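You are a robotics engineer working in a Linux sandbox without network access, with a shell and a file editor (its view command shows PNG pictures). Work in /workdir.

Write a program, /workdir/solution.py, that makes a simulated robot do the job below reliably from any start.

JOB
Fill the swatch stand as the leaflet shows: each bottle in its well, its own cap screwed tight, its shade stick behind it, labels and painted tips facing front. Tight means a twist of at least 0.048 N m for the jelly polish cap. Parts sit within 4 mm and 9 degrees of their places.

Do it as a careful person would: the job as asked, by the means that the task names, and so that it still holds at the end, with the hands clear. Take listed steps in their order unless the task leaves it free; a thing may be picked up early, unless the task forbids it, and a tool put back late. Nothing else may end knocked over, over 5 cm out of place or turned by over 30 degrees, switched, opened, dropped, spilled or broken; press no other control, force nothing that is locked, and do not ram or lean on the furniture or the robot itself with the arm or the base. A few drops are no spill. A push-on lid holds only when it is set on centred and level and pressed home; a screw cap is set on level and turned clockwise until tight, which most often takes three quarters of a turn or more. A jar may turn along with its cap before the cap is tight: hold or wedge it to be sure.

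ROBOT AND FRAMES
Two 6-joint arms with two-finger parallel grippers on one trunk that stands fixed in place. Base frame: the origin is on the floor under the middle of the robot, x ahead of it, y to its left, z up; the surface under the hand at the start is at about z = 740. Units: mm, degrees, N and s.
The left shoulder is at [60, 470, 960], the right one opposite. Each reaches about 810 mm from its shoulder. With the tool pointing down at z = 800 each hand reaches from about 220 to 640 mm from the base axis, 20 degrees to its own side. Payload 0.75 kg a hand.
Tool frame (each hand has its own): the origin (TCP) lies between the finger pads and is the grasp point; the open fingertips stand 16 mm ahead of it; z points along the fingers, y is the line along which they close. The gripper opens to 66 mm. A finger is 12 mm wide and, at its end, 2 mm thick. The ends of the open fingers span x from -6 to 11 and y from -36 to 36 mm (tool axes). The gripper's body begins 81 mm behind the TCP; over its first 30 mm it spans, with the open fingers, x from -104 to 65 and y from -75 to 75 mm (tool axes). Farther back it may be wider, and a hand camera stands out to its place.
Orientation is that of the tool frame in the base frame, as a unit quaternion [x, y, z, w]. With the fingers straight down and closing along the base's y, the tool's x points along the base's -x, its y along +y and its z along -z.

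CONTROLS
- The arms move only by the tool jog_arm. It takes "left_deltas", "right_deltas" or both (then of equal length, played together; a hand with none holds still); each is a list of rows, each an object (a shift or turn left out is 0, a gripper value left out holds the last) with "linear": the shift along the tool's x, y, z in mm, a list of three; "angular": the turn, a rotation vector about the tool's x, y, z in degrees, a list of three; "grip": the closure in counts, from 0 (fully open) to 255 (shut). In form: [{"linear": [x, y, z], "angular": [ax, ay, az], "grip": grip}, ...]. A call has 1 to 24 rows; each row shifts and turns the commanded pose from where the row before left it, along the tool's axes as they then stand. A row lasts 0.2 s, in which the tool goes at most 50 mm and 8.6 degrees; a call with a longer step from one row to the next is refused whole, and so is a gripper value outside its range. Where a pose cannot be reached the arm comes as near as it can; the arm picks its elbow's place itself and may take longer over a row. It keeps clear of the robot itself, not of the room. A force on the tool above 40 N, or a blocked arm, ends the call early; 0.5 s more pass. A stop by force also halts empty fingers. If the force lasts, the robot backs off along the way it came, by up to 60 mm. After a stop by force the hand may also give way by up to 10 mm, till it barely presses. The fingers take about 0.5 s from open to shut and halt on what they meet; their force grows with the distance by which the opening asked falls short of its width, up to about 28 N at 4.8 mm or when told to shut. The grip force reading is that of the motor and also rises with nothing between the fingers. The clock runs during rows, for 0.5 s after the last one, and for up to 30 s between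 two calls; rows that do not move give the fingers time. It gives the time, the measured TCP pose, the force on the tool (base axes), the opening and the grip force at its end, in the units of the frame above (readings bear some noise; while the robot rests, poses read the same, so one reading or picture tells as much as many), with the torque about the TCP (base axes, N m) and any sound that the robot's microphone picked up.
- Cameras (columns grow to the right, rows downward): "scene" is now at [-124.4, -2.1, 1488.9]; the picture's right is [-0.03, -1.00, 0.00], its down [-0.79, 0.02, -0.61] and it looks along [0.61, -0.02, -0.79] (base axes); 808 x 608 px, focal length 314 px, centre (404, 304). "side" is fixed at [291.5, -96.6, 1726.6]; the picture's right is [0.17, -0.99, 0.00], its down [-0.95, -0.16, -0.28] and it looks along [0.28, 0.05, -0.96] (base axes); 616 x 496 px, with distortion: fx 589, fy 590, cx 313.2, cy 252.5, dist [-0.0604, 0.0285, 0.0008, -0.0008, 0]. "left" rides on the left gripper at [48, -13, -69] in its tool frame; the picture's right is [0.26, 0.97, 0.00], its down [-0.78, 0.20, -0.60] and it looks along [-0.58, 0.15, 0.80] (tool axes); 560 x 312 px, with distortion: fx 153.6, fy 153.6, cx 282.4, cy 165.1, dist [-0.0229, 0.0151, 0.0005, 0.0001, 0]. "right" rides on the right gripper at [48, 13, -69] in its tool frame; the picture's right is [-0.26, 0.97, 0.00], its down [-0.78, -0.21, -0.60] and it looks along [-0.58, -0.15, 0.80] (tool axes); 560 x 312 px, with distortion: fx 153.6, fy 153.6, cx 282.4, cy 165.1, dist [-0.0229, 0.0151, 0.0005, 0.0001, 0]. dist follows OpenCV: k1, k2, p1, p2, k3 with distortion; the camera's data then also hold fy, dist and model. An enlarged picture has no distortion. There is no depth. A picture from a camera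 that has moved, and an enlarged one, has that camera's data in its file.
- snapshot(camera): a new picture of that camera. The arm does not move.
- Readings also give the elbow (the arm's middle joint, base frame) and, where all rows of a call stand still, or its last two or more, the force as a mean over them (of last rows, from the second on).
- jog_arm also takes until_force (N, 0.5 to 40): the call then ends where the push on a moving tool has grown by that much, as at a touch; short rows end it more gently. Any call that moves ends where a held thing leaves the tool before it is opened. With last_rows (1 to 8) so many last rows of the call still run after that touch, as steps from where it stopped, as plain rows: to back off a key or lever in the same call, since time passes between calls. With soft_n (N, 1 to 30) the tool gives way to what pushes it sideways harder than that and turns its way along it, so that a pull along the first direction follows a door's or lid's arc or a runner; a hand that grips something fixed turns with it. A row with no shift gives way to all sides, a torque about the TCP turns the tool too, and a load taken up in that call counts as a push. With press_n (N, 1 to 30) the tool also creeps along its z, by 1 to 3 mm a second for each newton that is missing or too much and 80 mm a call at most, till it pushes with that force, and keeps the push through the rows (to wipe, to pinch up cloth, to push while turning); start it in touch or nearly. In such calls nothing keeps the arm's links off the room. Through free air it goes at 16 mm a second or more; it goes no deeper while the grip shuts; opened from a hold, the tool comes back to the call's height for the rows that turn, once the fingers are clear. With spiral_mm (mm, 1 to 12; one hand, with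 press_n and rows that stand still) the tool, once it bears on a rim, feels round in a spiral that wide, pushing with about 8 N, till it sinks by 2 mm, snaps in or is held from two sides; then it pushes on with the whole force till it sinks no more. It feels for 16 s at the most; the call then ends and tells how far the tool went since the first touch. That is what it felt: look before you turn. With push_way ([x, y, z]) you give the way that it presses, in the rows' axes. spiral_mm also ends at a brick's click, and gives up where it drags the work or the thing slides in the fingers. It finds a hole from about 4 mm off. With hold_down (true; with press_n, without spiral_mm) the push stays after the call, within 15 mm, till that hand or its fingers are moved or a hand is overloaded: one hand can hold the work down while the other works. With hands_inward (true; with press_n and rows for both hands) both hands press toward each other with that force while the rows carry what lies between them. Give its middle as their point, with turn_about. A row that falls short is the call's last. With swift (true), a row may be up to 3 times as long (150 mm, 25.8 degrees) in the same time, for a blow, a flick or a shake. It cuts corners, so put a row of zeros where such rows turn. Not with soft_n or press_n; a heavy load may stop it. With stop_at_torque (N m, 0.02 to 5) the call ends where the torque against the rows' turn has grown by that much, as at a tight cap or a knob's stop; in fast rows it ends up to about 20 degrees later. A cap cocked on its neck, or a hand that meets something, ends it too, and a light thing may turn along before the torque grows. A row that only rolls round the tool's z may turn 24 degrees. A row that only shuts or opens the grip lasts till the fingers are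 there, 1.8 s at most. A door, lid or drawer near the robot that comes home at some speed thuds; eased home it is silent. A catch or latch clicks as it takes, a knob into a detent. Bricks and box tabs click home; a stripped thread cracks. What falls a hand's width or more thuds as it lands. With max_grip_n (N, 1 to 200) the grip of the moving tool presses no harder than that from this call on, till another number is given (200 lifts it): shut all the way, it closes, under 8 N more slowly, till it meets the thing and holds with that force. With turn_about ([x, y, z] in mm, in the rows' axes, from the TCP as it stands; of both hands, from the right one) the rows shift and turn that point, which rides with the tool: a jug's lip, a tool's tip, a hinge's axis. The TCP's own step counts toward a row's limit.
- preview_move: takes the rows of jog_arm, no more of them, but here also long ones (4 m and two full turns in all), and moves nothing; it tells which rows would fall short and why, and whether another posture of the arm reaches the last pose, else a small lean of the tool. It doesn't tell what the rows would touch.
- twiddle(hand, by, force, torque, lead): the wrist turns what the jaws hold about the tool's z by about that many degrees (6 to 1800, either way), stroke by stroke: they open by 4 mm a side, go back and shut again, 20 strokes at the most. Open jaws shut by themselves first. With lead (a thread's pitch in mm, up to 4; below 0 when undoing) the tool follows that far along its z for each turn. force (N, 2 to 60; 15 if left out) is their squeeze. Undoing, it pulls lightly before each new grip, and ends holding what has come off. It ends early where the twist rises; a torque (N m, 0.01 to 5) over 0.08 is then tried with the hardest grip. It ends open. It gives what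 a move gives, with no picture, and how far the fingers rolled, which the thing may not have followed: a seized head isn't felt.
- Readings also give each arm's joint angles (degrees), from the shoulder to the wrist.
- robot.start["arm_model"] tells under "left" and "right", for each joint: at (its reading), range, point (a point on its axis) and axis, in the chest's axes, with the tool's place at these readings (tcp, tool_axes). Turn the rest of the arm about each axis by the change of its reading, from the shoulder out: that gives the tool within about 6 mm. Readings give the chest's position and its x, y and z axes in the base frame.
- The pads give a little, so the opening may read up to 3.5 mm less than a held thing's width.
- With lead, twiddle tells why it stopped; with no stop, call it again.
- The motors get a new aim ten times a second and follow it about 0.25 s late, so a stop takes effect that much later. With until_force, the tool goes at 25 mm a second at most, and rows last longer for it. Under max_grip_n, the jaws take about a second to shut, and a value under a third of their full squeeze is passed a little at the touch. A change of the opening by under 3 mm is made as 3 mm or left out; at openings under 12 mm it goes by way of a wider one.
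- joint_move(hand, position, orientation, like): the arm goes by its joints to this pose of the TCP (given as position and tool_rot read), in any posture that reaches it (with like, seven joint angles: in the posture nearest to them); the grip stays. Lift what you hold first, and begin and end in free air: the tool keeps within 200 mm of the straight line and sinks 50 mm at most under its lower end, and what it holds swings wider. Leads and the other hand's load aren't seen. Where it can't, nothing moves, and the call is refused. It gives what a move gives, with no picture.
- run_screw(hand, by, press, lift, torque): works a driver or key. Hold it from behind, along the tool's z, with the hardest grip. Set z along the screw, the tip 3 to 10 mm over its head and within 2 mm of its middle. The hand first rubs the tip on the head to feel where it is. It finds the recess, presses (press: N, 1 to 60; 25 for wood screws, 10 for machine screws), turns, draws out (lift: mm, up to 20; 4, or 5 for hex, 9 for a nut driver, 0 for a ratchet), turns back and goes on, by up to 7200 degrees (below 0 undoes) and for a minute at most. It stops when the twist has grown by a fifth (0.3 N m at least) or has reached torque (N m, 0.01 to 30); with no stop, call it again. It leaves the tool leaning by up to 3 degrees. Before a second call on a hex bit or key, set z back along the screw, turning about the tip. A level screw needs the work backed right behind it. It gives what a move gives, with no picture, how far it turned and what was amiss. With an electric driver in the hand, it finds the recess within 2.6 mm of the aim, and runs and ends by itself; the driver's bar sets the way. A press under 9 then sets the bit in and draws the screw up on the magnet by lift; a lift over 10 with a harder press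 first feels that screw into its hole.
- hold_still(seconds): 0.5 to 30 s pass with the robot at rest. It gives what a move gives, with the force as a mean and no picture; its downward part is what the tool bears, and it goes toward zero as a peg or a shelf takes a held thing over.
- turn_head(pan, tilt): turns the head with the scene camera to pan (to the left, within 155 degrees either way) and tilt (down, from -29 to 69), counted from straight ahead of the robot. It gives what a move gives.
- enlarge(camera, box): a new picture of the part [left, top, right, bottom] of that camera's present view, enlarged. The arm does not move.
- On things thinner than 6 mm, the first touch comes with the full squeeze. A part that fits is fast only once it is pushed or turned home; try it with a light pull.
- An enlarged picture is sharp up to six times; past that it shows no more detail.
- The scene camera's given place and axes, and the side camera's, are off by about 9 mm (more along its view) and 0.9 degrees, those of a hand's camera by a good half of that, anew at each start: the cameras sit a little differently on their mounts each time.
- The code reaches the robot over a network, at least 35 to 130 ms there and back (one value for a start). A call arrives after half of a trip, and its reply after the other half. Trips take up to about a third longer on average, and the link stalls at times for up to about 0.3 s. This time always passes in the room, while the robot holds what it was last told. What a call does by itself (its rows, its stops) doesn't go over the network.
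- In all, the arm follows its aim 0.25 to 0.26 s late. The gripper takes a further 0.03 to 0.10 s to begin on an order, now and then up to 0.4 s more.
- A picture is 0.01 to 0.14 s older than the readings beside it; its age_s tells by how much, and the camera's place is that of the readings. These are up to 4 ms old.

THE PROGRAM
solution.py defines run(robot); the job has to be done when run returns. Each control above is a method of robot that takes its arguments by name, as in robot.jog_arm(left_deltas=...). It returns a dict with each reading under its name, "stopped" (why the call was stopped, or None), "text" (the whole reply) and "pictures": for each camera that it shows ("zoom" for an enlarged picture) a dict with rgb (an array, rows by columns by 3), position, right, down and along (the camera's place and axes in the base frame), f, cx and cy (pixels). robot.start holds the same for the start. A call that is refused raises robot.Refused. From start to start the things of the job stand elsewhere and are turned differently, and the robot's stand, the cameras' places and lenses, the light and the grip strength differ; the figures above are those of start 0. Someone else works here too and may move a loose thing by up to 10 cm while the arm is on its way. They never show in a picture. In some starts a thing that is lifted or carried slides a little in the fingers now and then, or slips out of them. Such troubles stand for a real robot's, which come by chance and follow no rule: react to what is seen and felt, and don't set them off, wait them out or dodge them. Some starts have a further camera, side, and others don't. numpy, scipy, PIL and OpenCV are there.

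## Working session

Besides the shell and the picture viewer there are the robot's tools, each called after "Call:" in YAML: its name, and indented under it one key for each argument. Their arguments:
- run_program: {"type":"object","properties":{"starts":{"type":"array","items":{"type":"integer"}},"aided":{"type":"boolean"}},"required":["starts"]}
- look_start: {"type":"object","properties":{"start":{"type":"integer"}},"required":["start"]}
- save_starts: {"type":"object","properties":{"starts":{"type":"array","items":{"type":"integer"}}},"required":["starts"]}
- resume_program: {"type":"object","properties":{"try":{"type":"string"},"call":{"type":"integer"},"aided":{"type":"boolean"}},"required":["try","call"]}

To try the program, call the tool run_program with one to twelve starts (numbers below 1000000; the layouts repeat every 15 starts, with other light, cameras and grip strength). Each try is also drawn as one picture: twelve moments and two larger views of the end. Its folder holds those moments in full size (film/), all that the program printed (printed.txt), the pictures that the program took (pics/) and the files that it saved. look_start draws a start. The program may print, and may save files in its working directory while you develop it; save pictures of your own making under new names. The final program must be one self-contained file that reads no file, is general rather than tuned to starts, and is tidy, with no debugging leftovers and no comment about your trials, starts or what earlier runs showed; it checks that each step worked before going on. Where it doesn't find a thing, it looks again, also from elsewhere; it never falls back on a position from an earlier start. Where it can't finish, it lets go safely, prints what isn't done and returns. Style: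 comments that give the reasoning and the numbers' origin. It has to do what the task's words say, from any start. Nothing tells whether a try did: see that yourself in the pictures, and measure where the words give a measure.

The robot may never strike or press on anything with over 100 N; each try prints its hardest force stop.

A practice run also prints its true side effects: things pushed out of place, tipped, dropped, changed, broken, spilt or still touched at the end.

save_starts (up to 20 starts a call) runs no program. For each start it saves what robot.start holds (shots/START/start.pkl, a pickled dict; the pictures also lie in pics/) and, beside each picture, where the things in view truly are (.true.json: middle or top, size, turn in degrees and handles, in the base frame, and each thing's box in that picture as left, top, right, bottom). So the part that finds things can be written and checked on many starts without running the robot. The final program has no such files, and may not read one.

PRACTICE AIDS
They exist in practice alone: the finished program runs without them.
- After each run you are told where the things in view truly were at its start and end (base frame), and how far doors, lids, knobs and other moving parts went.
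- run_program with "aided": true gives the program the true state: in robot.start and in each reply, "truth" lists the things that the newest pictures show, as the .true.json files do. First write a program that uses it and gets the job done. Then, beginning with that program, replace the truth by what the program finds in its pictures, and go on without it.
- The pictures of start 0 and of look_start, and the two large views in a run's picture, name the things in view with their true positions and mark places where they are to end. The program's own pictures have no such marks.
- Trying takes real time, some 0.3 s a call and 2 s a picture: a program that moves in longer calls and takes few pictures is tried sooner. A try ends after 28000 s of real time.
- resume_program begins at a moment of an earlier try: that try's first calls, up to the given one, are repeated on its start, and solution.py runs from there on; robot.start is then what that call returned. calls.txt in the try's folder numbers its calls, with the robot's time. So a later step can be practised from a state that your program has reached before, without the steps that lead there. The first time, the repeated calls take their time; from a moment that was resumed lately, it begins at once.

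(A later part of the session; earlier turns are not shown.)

```bash
cd /workdir; awk '/^TIGHTEN cap 03/{f=1} /^TAKE cap 04/{f=0} f' runs/p056_start900000/out.txt | grep -v twist | cut -c1-190; sleep 45; grep -E "^(TAKE cap|TIGHTEN|PRINT|END)" runs/p056_start900010/out.txt | sed 's/clock.*stand//' | tr '\n' ';'; awk '/^TIGHTEN cap 03/{f=1} /^TAKE cap 04/{f=0} f' runs/p056_start900010/out.txt | grep -v "twist\|nudge" | cut -c1-190
```

```text
TIGHTEN cap 03 Ice  #545 clock 0 real 122 cpu 120 stand [-0.5  0.7  0. ]
 strokes right tilt 36 90 0
   nudge [618:2]
  see 189 #547 79.9. 2.2 0.85 d [ 0.2 -0.5  0.   0.3  0.1 -0.3] at [ 0.6 23.9 22.  -0.4  0.3  0. ]  S [-0.6  0.6  0. ]
   nudge (0.0 -0.1 0) [624:3]
  see 190 #553 88.9. 2.7 0.87 d [-0.4 -0.4  0.1  0.1 -0.2  0.7] at [-0.5 23.5 20.7 -0.4  0.4  0.2]  S [-1.2  0.1  0.2]
   nudge (0.1 -0.0 0) [631:1]
  see 191 #559 98.9. 1.9 0.87 d [-0.3 -0.7  0.   0.5 -0.3  0.1] at [-0.8 22.8 20.1 -0.7  0.3  0.2]  S [-1.4 -0.2  0.2]
   nudge (0.1 -0.0 0) [638:1]
  see 192 #565 98.9. 2.3 0.84 d [-0.3 -0.7  0.   0.6 -0.3 -0.3] at [-0.9 22.5 19.7 -0.7  0.3  0.2]  S [-1.4 -0.5  0.2]
   nudge (0.1 -0.0 0) [644:0]
  see 193 #571 98.9. 1.1 0.84 d [-0.1 -0.7 -0.   0.8 -0.1 -0.9] at [-0.7 22.5 19.1 -0.7  0.1  0.2]  S [-1.3 -0.3  0.2]
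   nudge (0.1 0.0 0) [650:2]
  see 194 #577 98.9. 2.7 0.81 d [ 0.  -0.6  0.   0.5 -0.6 -1.4] at [-0.9 22.2 18.6 -0.6 -0.   0.3]  S [-1.4 -0.3  0.3]
   nudge (0.1 -0.0 0) [656:0]
  see 195 #583 98.9. 1.1 0.81 d [ 0.1 -0.6  0.   0.6 -0.5 -1.9] at [-0.9 22.2 18.1 -0.6 -0.1  0.3]  S [-1.4 -0.3  0.3]
   nudge (0.1 -0.0 0)
   nudge [666:1]
  see 196 #592 98.9. 2.0 0.81 d [ 0.1 -0.9  0.   0.7 -0.5 -2. ] at [-0.8 22.1 18.  -0.9 -0.1  0.3]  S [-1.3 -0.4  0.3]
   nudge (0.1 -0.0 0)
   nudge [675:2]
  see 197 #601 95.08 1.8 0.69/0.68 d [ 0.  -0.1 -3.5  0.1 -0.4 -2.2] at [-1.3 22.2 17.8 -0.1 -0.  -3.2]  S [-2.6 -0.  -3.2]
TAKE cap 01 Snow  #326  [-3.1  3.2  0.7];TIGHTEN cap 01 Snow  #361  [-3.1  2.7  0.7];TAKE cap 02 Coral  #417  [-4.1  4.   0.9];TIGHTEN cap 02 Coral  #450  [-3.2  3.3  0.6];TAKE cap 03 Ice  #568  [-2.2  4.3 -0.3];TIGHTEN cap 03 Ice  #601  [-1.3  3.9 -0.2];PRINT Trying again, since cap 03 Ice does not get tight.;TIGHTEN cap 03 Ice  #731  [-0.8  2.2 -1.1];TAKE cap 04 Blush  #753  [-1.5  1.9 -1.2];TIGHTEN cap 04 Blush  #785  [-0.9  3.  -1.2];TAKE cap 05 Dusk  #841  [-1.1  2.7 -1.1];TIGHTEN cap 05 Dusk  #873  [-0.7  3.4 -1.2];TAKE cap 06 Reef  #930  [-1.   3.3 -1.1];TIGHTEN cap 06 Reef  #962  [-0.8  1.9 -1.2];TIGHTEN cap 03 Ice  #601 clock 0 real 157 cpu 154 stand [-1.3  3.9 -0.2]
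 strokes right tilt 36 90 0
  see 193 #604 89.6. 1.2 0.85 d [ 0.1 -0.2  0.  -0.  -0.2 -0.1] at [-0.7 26.8 21.8 -0.3  0.3 -0.2]  S [-1.4  3.8 -0.2]
  see 194 #610 98.9. 2.0 0.85 d [-0.3 -0.5  0.   0.  -0.5  0.6] at [-1.3 26.2 20.6 -0.5  0.3 -0.2]  S [-2.1  3.1 -0.2]
  see 195 #616 98.9. 2.2 0.85 d [-0.1 -0.6  0.   0.5 -0.3  0.1] at [-1.5 25.8 20.1 -0.6  0.1 -0.1]  S [-2.3  2.8 -0.1]
  see 196 #622 99.9. 2.7 0.85 d [-0.1 -0.7  0.   0.6 -0.4 -0.5] at [-1.6 25.4 19.5 -0.7  0.1 -0.1]  S [-2.4  2.6 -0.1]
  see 197 #628 99.9. 2.2 0.81 d [-0.1 -0.8  0.   0.8 -0.5 -1. ] at [-1.6 25.1 19.  -0.8  0.1 -0.1]  S [-2.3  2.5 -0.1]
  see 198 #634 99.9. 1.4 0.85 d [ 0.  -0.7  0.   0.6 -0.6 -1.5] at [-1.7 24.9 18.5 -0.7 -0.  -0.1]  S [-2.3  2.3 -0.1]
  see 199 #640 98.9. 2.5 0.83 d [ 0.1 -0.8  0.   0.6 -0.6 -2. ] at [-1.7 24.7 18.  -0.8 -0.1 -0.1]  S [-2.4  2.2 -0.1]
  see 200 #649 98.9. 1.4 0.84 d [ 0.1 -0.8 -0.3  1.4 -0.3 -2.1] at [-1.  24.9 17.9 -0.8 -0.1 -0.3]  S [-1.7  2.3 -0.3]
  see 201 #658 98.9. 2.4 0.81 d [ 0.  -0.7 -0.   0.7 -0.4 -2. ] at [-0.9 24.9 18.  -0.7 -0.  -0.4]  S [-1.7  2.3 -0.4]
  see 202 #667 98.9. 2.0 0.86 d [ 0.2 -0.9 -0.1  0.9 -0.7 -2.2] at [-0.7 24.6 17.8 -0.9 -0.2 -0.4]  S [-1.5  2.2 -0.4]
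  see 203 #676 99.9. 2.0 0.83 d [ 0.1 -0.7 -0.   0.5 -0.6 -2. ] at [-0.8 24.6 18.  -0.7 -0.1 -0.4]  S [-1.5  1.9 -0.4]
  see 204 #685 98.9. 2.2 0.80 d [ 0.1 -0.8  0.   0.6 -0.4 -2. ] at [-0.8 24.5 18.  -0.8 -0.1 -0.4]  S [-1.5  1.8 -0.4]
  see 205 #694 98.9. 2.4 0.84 d [ 0.1 -0.8 -0.   0.6 -0.2 -2.1] at [-0.8 24.6 17.9 -0.8 -0.1 -0.5]  S [-1.6  2.  -0.5]
  shut 15.51 0.00
  see 206 #703 99.9. 1.1 0.85 d [ 0.1 -0.7 -0.1  0.6 -0.5 -2.1] at [-0.8 24.5 17.9 -0.7 -0.1 -0.6]  S [-1.7  1.9 -0.6]
  shut 15.51 0.00
  see 207 #712 99.9. 1.8 0.85 d [ 0.1 -0.6 -0.1  0.5 -0.7 -2.1] at [-1.  24.2 17.9 -0.6 -0.1 -0.7]  S [-1.8  1.6 -0.7]
  shut 15.51 0.00
PRINT Trying again, since cap 03 Ice does not get tight.
RECOVER  #720 clock 0 real 163 cpu 160 stand [-1.8  1.6 -0.7]
LOOK_ROUND  #725 clock 0 real 163 cpu 160 stand [-1.8  1.6 -0.7]
FIND #731 [208, 209, 210] b1:19 b2:20 b3:20 b4:19 b5:20 b6:19 c1:18 c2:17 c3:17 c4:10 c5:9 c6:9 s1:8 s2:8 s3:8 s4:9 s5:8 s6:8 blocks [0. 0. 0.] [-0.8  2.2 -1.1] [-0.1 -0.2  0.1] [ 0.5 -0.2  
TIGHTEN cap 03 Ice  #731 clock 0 real 190 cpu 186 stand [-0.8  2.2 -1.1]
 strokes right tilt 36 80 10
  see 211 #734 99.7. 1.7 0.89 d [-0.  -0.   0.   1.2 -0.1 -1.4] at [ 0.4 25.3 18.  -0.4  0.1 -1. ]  S [-1.   2.2 -1. ]
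  shut 15.51 0.00
  see 212 #743 98.8. 1.1 0.79/0.79 d [-0.  -0.5  0.1 -0.2 -0.9 -1.7] at [-0.8 24.3 18.3 -0.5  0.  -1. ]  S [-1.7  1.9 -0.9]
  shut 15.51 0.00
  see 213 #752 98.8. 0.9 0.62/0.62 d [-0.3  0.1 -0.2  0.5  0.4 -1.2] at [-0.8 25.3 18.8  0.1  0.3 -1.2]  S [-1.5  1.9 -1.1]
```

```bash
cd /workdir; cmp solution.py final_v2.py && echo same; wc -l solution.py; python -m py_compile solution.py && echo compiles; grep -n "open(\|pickle\|imwrite\|truth\|\.save\|np.load" solution.py | head; ls runs | tail -20
```

```text
same
1989 solution.py
compiles
1143:        before, pivot = belief.save(), apply(frame, body.middle)
1168:        before = self.belief.save()
1172:                best, kept = merit, self.belief.save()
1470:        before, view = self.belief.save(), self.hand_view(arm, part)
054_start750014
055_start750011
055_start750012
056_start900000
056_start900001
056_start900002
056_start900003
056_start900004
056_start900007
056_start900008
056_start900010
056_start900011
056_start900012
056_start900013
056_start900014
p048_start750011
p048_start750012
p048_start750013
p056_start900000
p056_start900010
```

```bash
cd /workdir; wc -l src/*; cat src/g_work.py
```

```text
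   272 src/a_geom.py
   312 src/b_model.py
   251 src/c_vision.py
   247 src/d_arm.py
   416 src/e_world.py
    87 src/f_plan.py
   404 src/g_work.py
  1989 total


# --------------------------------------------------------------------------------------
# The work
# --------------------------------------------------------------------------------------
CARRYING_GRIP = 24      # N; nearly all that the gripper has, since the pads are small
# The pads slip on a cap at about 0.0075 N m for each newton of grip, so this grip tightens it to
# some twice what is asked, and to no more. The torque's reading is about as noisy as the 0.048 N m
# asked, so it has to show half as much again, and counts only once the whole thread is turned.
TURNING_GRIP, TIGHT, THREAD = 16, 0.072, 600
# Where to aim, in tolerances, when a part misses its hole.
SEEKING = np.array([(0, 0), (0, 0), (-2, 0), (2, 0), (0, 0), (0, 1.5), (0, -1.5), (-4, 0), (4, 0)])


def way_out(tool):
    """The direction in which a hand comes and goes: back and up."""
    return unit(1.5 * Z - tool[:3, 2])


def backed(tool, distance):
    return shift(distance * way_out(tool)) @ tool


class Job:
    def __init__(self, robot):
        self.robot, self.world = robot, World(robot)
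        self.arms, self.kit, self.finished = self.world.arms, self.world.kit, set()

    # ---- getting about
    def room(self, arm, tool):
        """The gap between a hand with its load and all else."""
        movers = hand_shapes(tool, arm.hand.opening)
        if arm.load:
            movers += [(solid, tool @ arm.load.place) for solid in arm.load.solids]
        return gap(movers, self.world.obstacles() + self.world.fences())

    def travel(self, arm, end):
        """Swing to a tool pose, rising on the way as far as is needed to clear everything."""
        def raised(joints, height):
            tool = arm.tool_at(joints)
            tool = above(tool, max(height - tool[2, 3], 0))
            back = unit((apply(arm.base.pose, shoulder_of(arm.side)) - tool[:3, 3]) * (1, 1, 0))
            pulled = [arm.joints_for(shift(pull * back) @ tool) for pull in range(0, 130, 10)]
            return next((j for j in pulled if j[2] > min(joints[2], 35) - 1), pulled[-1]).clip(LOWEST, HIGHEST)

        def shortfall(stops):
            """How far the way falls short of a gap that widens to 18 mm away from its ends."""
            tools = [arm.tool_at(a + share * (b - a)) for a, b in zip([arm.joints] + stops, stops)
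                     for share in np.linspace(0, 1, 2 + int(abs(b - a).max() / 3))]
            ends = [(tool[:3, 3], self.room(arm, tool)) for tool in (tools[0], tools[-1])]
            return max(min(18, *(room + 0.2 * np.linalg.norm(tool[:3, 3] - point) for point, room in ends))
                       - self.room(arm, tool) for tool in tools)

        end, best = arm.joints_for(end).clip(LOWEST, HIGHEST), (np.inf, None)
        for height in (None, 80, 110, 140, 180, 220):
            stops = [end]
            if height:
                stops = [raised(joints, height) for joints in (arm.joints, end)
                         if arm.tool_at(joints)[2, 3] < height] + stops
            best = min(best, (shortfall(stops), stops), key=lambda way: way[0])
            if best[0] < 1.5:
                break
        arm.swing(*best[1])

    def park(self, but=None):
        """Take the arms aside, out of each other's way and of the head's view."""
        for arm in self.arms:
            if arm is not but and abs(arm.joints - arm.parked).max() > 8:
                self.travel(arm, arm.tool_at(arm.parked))
                arm.wake()
                arm.hand.loosen(spread(2, 5))       # so far from the working postures it misreads otherwise

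    def look_round(self):
        self.park()
        self.world.survey()

    def begin(self):
        """Find everything, and learn from a few postures over the kit how the arms misread."""
        for arm in self.arms:
            arm.wake()
        for pan, tilt in ((0, 48), (8, 54), (-8, 42), (25, 48), (-25, 48)):
            self.robot.turn_head(pan=pan, tilt=tilt)
            if self.world.find_kit():
                break
        else:
            raise Trouble('the kit is not in sight')
        self.world.survey()
        for arm in self.arms:
            for y in (250, 150, 330):
                self.travel(arm, arm.base.pose @ hand_pose((310, arm.side * y, 875), 0, -15))
                if self.world.calibrate_camera(arm):
                    break
            for x, y, z, yaw, tilt in ((-70, 110, 140, 0, 10), (-40, 70, 110, 0, 35),
                                       (-60, 130, 100, -35, 25), (-40, 220, 110, 10, 20)):
                self.travel(arm, hand_pose((x, arm.side * y, z), arm.side * yaw, tilt))
                self.world.hand_view(arm)
            self.park()

    # ---- taking and putting
    def take(self, part):
        """Take a part and lift it clear; or return at once if a closer look changes the plan."""
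        arm, frame, grasp, _ = next_step(self.world, part)
        planned, part.last_grasp = part.pose, grasp
        tool = shift(part.seated * part.overreach * X) @ inverse(part.pose) @ frame @ grasp.tool
        self.park(but=arm)
        arm.open_to(grasp.width + SLACK)
        self.travel(arm, backed(part.pose @ tool, 48))
        self.world.watch(part, arm, True)
        if np.linalg.norm(twist_between(planned, part.pose, part.middle) * (0.6, 0.6, 0.6, 1, 1, 1)) > 12:
            return
        arm.run_up(backed(part.pose @ tool, 20), PINCH, 22 * way_out(arm.tool))
        self.world.watch(part, arm)
        for _ in range(3):
            arm.run_up(part.pose @ tool, PINCH, 16 * way_out(arm.tool))
            self.world.choose(self.world.track(part, self.world.hand_view(arm, part)))     # the fingers may shade it
            if np.linalg.norm(twist_between(arm.tool, part.pose @ tool, PINCH)[3:] * (1, 1, 0.6)) < 1.5:
                break
        if gap(hand_shapes(part.pose @ tool, arm.hand.opening), part.bearer.shapes) < 0.5:
            arm.sink(apply(arm.tool, PINCH), 4)     # to be sure that the fingers touch the ground
        arm.shut(CARRYING_GRIP)
        if part.seated and arm.hand.opening < 5:
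            arm.line(backed(arm.tool, 30))      # it may now lean on their outside, where opening would shove it
        if not grasp.width - 4 < arm.hand.opening < grasp.width + 2.5:
            raise Trouble(f'the fingers shut to {arm.hand.opening:.0f} mm on {part.name}, not to {grasp.width:.0f}')
        if part.bearer is self.kit.stand:
            self.disturb_stand()
        part.move_to(arm.hand, part.pose)
        part.loosen(spread(*TAKEN, arm.tool[:3, :3]), apply(arm.tool, PINCH))
        part.final_grip, part.turned = grasp.final, 0
        self.finished.discard(part)
        arm.line(above(arm.tool, part.lift), 4)
        self.world.watch_load(arm)

    def disturb_stand(self):
        """Pushed on, the stand may have slid."""
        self.kit.stand.loosen(sliding(0.25, 0.8))

    def release(self, arm, frame):
        arm.load.lay(frame)
        arm.open_to(arm.hand.opening + SLACK)

    def lower(self, arm, frame, stride=3.0):
        """Bring the load to a pose. Where it meets something, each mm too far presses with 0.7 N."""
        arm.line(frame @ inverse(arm.load.place), stride)

    def hover(self, arm, frame, point, tolerance, tries):
        """Bring the load to a pose in free air, with most care for one point of it."""
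        place = arm.load.place
        arm.settle(frame @ inverse(place), apply(place, point), 14 * Z, tolerance, tries)

    def enter(self, arm, spin, point, mouth, stout):
        """Lead a point of the load into the mouth of its goal: line it up just over that, and sink."""
        def height():
            return apply(part.pose, point)[2] - mouth

        def over(aside, lift):
            goal = part.goal @ spin
            arc = arm.own_rates(apply(goal, point))[3:, 1]      # the way that it will sink
            return shift(np.r_[aside, mouth - apply(goal, point)[2]] + lift * arc / arc[2]) @ goal

        part = arm.load
        self.hover(arm, over((0, 0), 5), point, 99, 1)
        self.world.watch_load(arm, True)
        for aside in SEEKING * part.tolerance:
            self.hover(arm, over(aside, 2.5), point, np.r_[part.tolerance, 4], 4)
            for depth, rock in ((4, 0), (6, 1.4 * stout), (6, 1.4)):
                if height() > -3.2 and (stout or depth == 4 or abs(height()) > 0.7):
                    arm.sink(apply(part.pose, point), height() + depth, rock)
            self.disturb_stand()
            self.world.watch_load(arm, True)
            # A brush also sinks beside the neck, but then it is over 6 mm off the middle.
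            if height() < -2.8 and np.linalg.norm(apply(part.pose - part.goal @ spin, point)[:2]) < 3.5:
                return
            arm.sink(apply(part.pose, point), min(height(), 0) - 7)
        raise Trouble(f'{part.name} does not go in')

    def insert(self, arm, spin):
        """Lead the load into its goal, mouth by mouth, and press it down."""
        part = arm.load
        for entry in part.entries:
            self.enter(arm, spin, *entry)
        for height in (-1, -4):
            if part.pose[2, 3] > part.goal[2, 3] + 2.5:
                self.lower(arm, above(part.goal @ spin, height), 2.5)
        if part.pose[2, 3] > part.goal[2, 3] + 6:
            raise Trouble(f'{part.name} does not go all the way down')

    def land(self, arm, frame):
        """Bring the load down on a stage. Its height there is known only to some mm, and the shoulder
        may stick 4 mm short; a bottle let go from there may topple, so that is pressed down lightly."""
        part = arm.load
        for height, tries in ((7, 1), (3, 3)):
            self.hover(arm, above(frame, height), part.middle, (2, 2, 3), tries)
            self.world.watch_load(arm, True)
        arm.sink(apply(part.pose, part.middle), (part.pose - frame)[2, 3] + (10 if isinstance(part, Bottle) else 4))

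    def put(self, part):
        """Carry a held part to its goal or to a stage, let go, and see that it stays there."""
        arm, target, _, final = next_step(self.world, part)
        spin = inverse(part.goal) @ target
        self.travel(arm, above(target, part.lift + 8 if final else 20) @ inverse(part.place))
        view = self.world.watch_load(arm, True)
        if final:
            if view.shares.get(self.kit.stand) == 0:
                raise Trouble('the stand is not where it was thought to be')
            if isinstance(part, Cap):
                self.world.choose(self.world.track(part.bottle, view))
            self.insert(arm, spin)
            self.release(arm, part.goal)
            part.loosen(spread(0, (0, 0, 2)))
        else:
            self.land(arm, target)
            self.release(arm, part.pose)
        arm.line(backed(arm.tool, 22))
        self.world.watch(part, arm)
        arm.line(backed(arm.tool, 26), 10)
        if part.is_at(part.goal) and part.pose[2, 3] < part.goal[2, 3] + 3 and not isinstance(part, Cap):
            self.finished.add(part)

    def set_down(self, arm):
        """Leave a load that can't be brought to its place on the bare table."""
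        part, spot = arm.load, apply(arm.base.pose, (350, arm.side * 150, 0))
        place = part.resting(part.pose[:3, :3], part.middle, spot, TABLE_Z)
        self.travel(arm, above(place, 25) @ inverse(part.place))
        self.lower(arm, place)
        self.release(arm, place)
        arm.line(backed(arm.tool, 45))

    def empty_hands(self):
        for arm in self.arms:
            if arm.load:
                self.attempt(self.set_down, arm)

    # ---- screwing
    def plan_strokes(self, cap):
        """The arm, the grasp and the first and last yaw of the best stroke of up to 120 degrees. A
        long one saves time, but one that strains the arm would drag the stand about."""
        others, best = self.world.obstacles(cap, cap.bottle) + self.world.fences(), (-np.inf,)
        yaws = np.arange(150, -151, -10)
        for arm, tilt in product(self.arms, (20, 28, 36, 44, 52)):
            grasp = grasp_of(21, 0, tilt)
            tools = [pose(turn(yaw * Z), cap.goal[:3, 3]) @ grasp for yaw in yaws]
            costs = [cost if cost < 5 and gap(hand_shapes(tool, 16.4 + SLACK), others, 8) > 5 else np.inf
                     for tool, cost in zip(tools, strain(arm, np.array(tools)))]
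            for first, steps in product(range(len(yaws) - 4), range(4, 13)):
                run = costs[first:first + steps + 1]
                merit = 10 * len(run) - tilt / 2 - 30 * max(run) - abs(yaws[first] - 5 * len(run)) / 20
                if merit > best[0]:
                    best = merit, arm, grasp, yaws[first], yaws[first + len(run) - 1]
        if len(best) == 1:
            raise Trouble(f'there is no room to turn {cap.name}')
        return best[1:]

    def twist(self, arm):
        """The torque with which a hand turns clockwise about the vertical. It is read about the
        tool's own axis, since only that joint has little friction."""
        torques = []
        for _ in range(3):
            arm.read(self.robot.hold_still(seconds=0.5))
            torques.append(arm.torque)
        return np.mean(torques, 0) @ arm.reading[:3, 2] / arm.reading[2, 2]

    def tighten(self, cap):
        """Turn a cap stroke by stroke till the fingers slip on it twice with enough torque.
        The well holds the bottle."""
        def tool(yaw, offset=0):
            return pose(turn(yaw * Z), cap.goal[:3, 3] + offset) @ grasp

        def stroke(start, end, offsets):
            arm.follow([arm.joints_for(tool(start + share * (end - start), offsets(share)))
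                        for share in eased(3 + int(abs(end - start) / 9))])

        def grip(yaw, force):
            arm.settle(tool(yaw), PINCH, 16 * Z, (1.2, 1.2, 2.5))
            arm.shut(force)
            if not 13 < arm.hand.opening < 18:
                raise Trouble(f'the fingers missed {cap.name}')

        def let_go():
            arm.open_to(16.4 + SLACK)
            self.disturb_stand()
            cap.lay(cap.goal)
            bottle.lay(bottle.goal)
            bottle.loosen(sliding(8, 0))

        def bottle_yaw():
            """Look, with the fingers open round the cap or over it."""
            self.world.choose(self.world.track(bottle, self.world.watch(cap, arm)))
            return yaw_of(inverse(bottle.goal) @ bottle.pose)

        bottle = cap.bottle
        arm, grasp, first, last = self.plan_strokes(cap)
        self.park(but=arm)
        arm.open_to(16.4 + SLACK)
        self.travel(arm, tool(first, 30 * Z))
        firm = 0
        for _ in range(2 * THREAD // (first - last) + 2):
            bottle_yaw()
            grip(first, TURNING_GRIP if cap.turned < THREAD + 400 else 28)
            # Aiming lower follows the thread. Aiming at where the stand first stood keeps it there.
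            push = np.r_[(WELLS[cap.shade] - bottle.goal[:3, 3])[:2].clip(-2, 2), -1.5]
            stroke(first, last, lambda share: share * push)
            cap.turned += first - last
            firm = firm + 1 if cap.turned >= THREAD and self.twist(arm) > TIGHT else 0
            if firm == 2:
                break
            let_go()
            stroke(last, first, lambda share: 16 * min(5 * share, 1) * Z)
        else:
            raise Trouble(f'{cap.name} does not get tight')
        # The bottle has been turned to the end of its play in the well: turn it back to the middle.
        yaw, askew = last, -8
        for tries_left in (3, 2, 1, 0):
            stroke(yaw, yaw - askew, lambda share: 0)
            let_go()
            yaw, askew = yaw - askew, bottle_yaw()
            if abs(askew) < 3.5 or not tries_left:
                break
            grip(yaw, TURNING_GRIP)
        arm.line(above(arm.tool, 30))
        if abs(askew) > 7:
            raise Trouble(f'{bottle.name} does not face front')
        self.finished.add(cap)

    # ---- the whole
    def done(self, part):
        return part.is_at(part.goal) and part in self.finished

    def hunt(self, part):
        """Look from above, with the hands' cameras, for a part that the head can't see."""
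        for arm in self.arms:
            self.park(but=arm)
            for x, y in product((-30, -150), (330, 200, 70)):
                self.travel(arm, hand_pose((x, arm.base.pose[1, 3] + arm.side * y, 150), 0, 0))
                self.world.find([part], [self.world.hand_view(arm)])
                if part.bearer:
                    return
        raise Trouble(f'{part.name} is not in sight')

    def recover(self):
        """After a mishap: let go of nothing that is truly held, get clear, and look afresh."""
        for arm in self.arms:
            arm.jog([{}])
            if arm.load and arm.hand.opening < 5:
                arm.load.move_to(None)
            if not arm.load:
                arm.open_to(min(arm.hand.opening + SLACK, 36))
            if arm.tool[2, 3] < 130:
                arm.line(above(arm.tool, 40), 4)
        self.look_round()

    def advance(self, part):
        """Do the next step that a part needs."""
        if not part.bearer:
            self.hunt(part)
        elif not part.at_rest:
            self.put(part)
        elif isinstance(part, Cap) and part.is_at(part.goal):
            self.tighten(part)
        else:
            self.take(part)

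    def attempt(self, step, *arguments):
        """Do a step, and tell whether it worked; if not, recover from it."""
        for recovering in range(4):
            try:
                self.recover() if recovering else step(*arguments)
                return not recovering
            except (Trouble, self.robot.Refused) as trouble:
                print(f'Trying again, since {trouble}.')
        raise Trouble('the arms do not get clear')

    def finish(self, part):
        """Bring a part to its place, and after a mishap try again from how things then are."""
        mishaps = 0
        for _ in range(24):
            if self.done(part) or mishaps > 4 or isinstance(part, Cap) and not self.done(part.bottle):
                break
            if not self.attempt(self.advance, part):
                mishaps += 1
                part.failed_grasps.append(part.last_grasp)      # the grip may be to blame
                part.final_grip &= mishaps % 2 == 1
        self.empty_hands()

    def work(self):
        """Bottles, then caps, then sticks; what fails is tried again after the rest."""
        self.begin()
        for _ in range(3):
            for part in self.world.parts:
                self.finish(part)
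            self.attempt(self.look_round)
            if all(map(self.done, self.world.parts)):
                break


def run(robot):
    job = Job(robot)
    for step in (job.work, job.empty_hands):
        try:
            step()
        except (Trouble, robot.Refused) as trouble:
            print(f'Stopped, since {trouble}.')
    left = [part.name for part in job.world.parts if not job.done(part)]
    print('Not done: ' + ', '.join(left) if left else 'The stand is filled and the caps are tight.')
```

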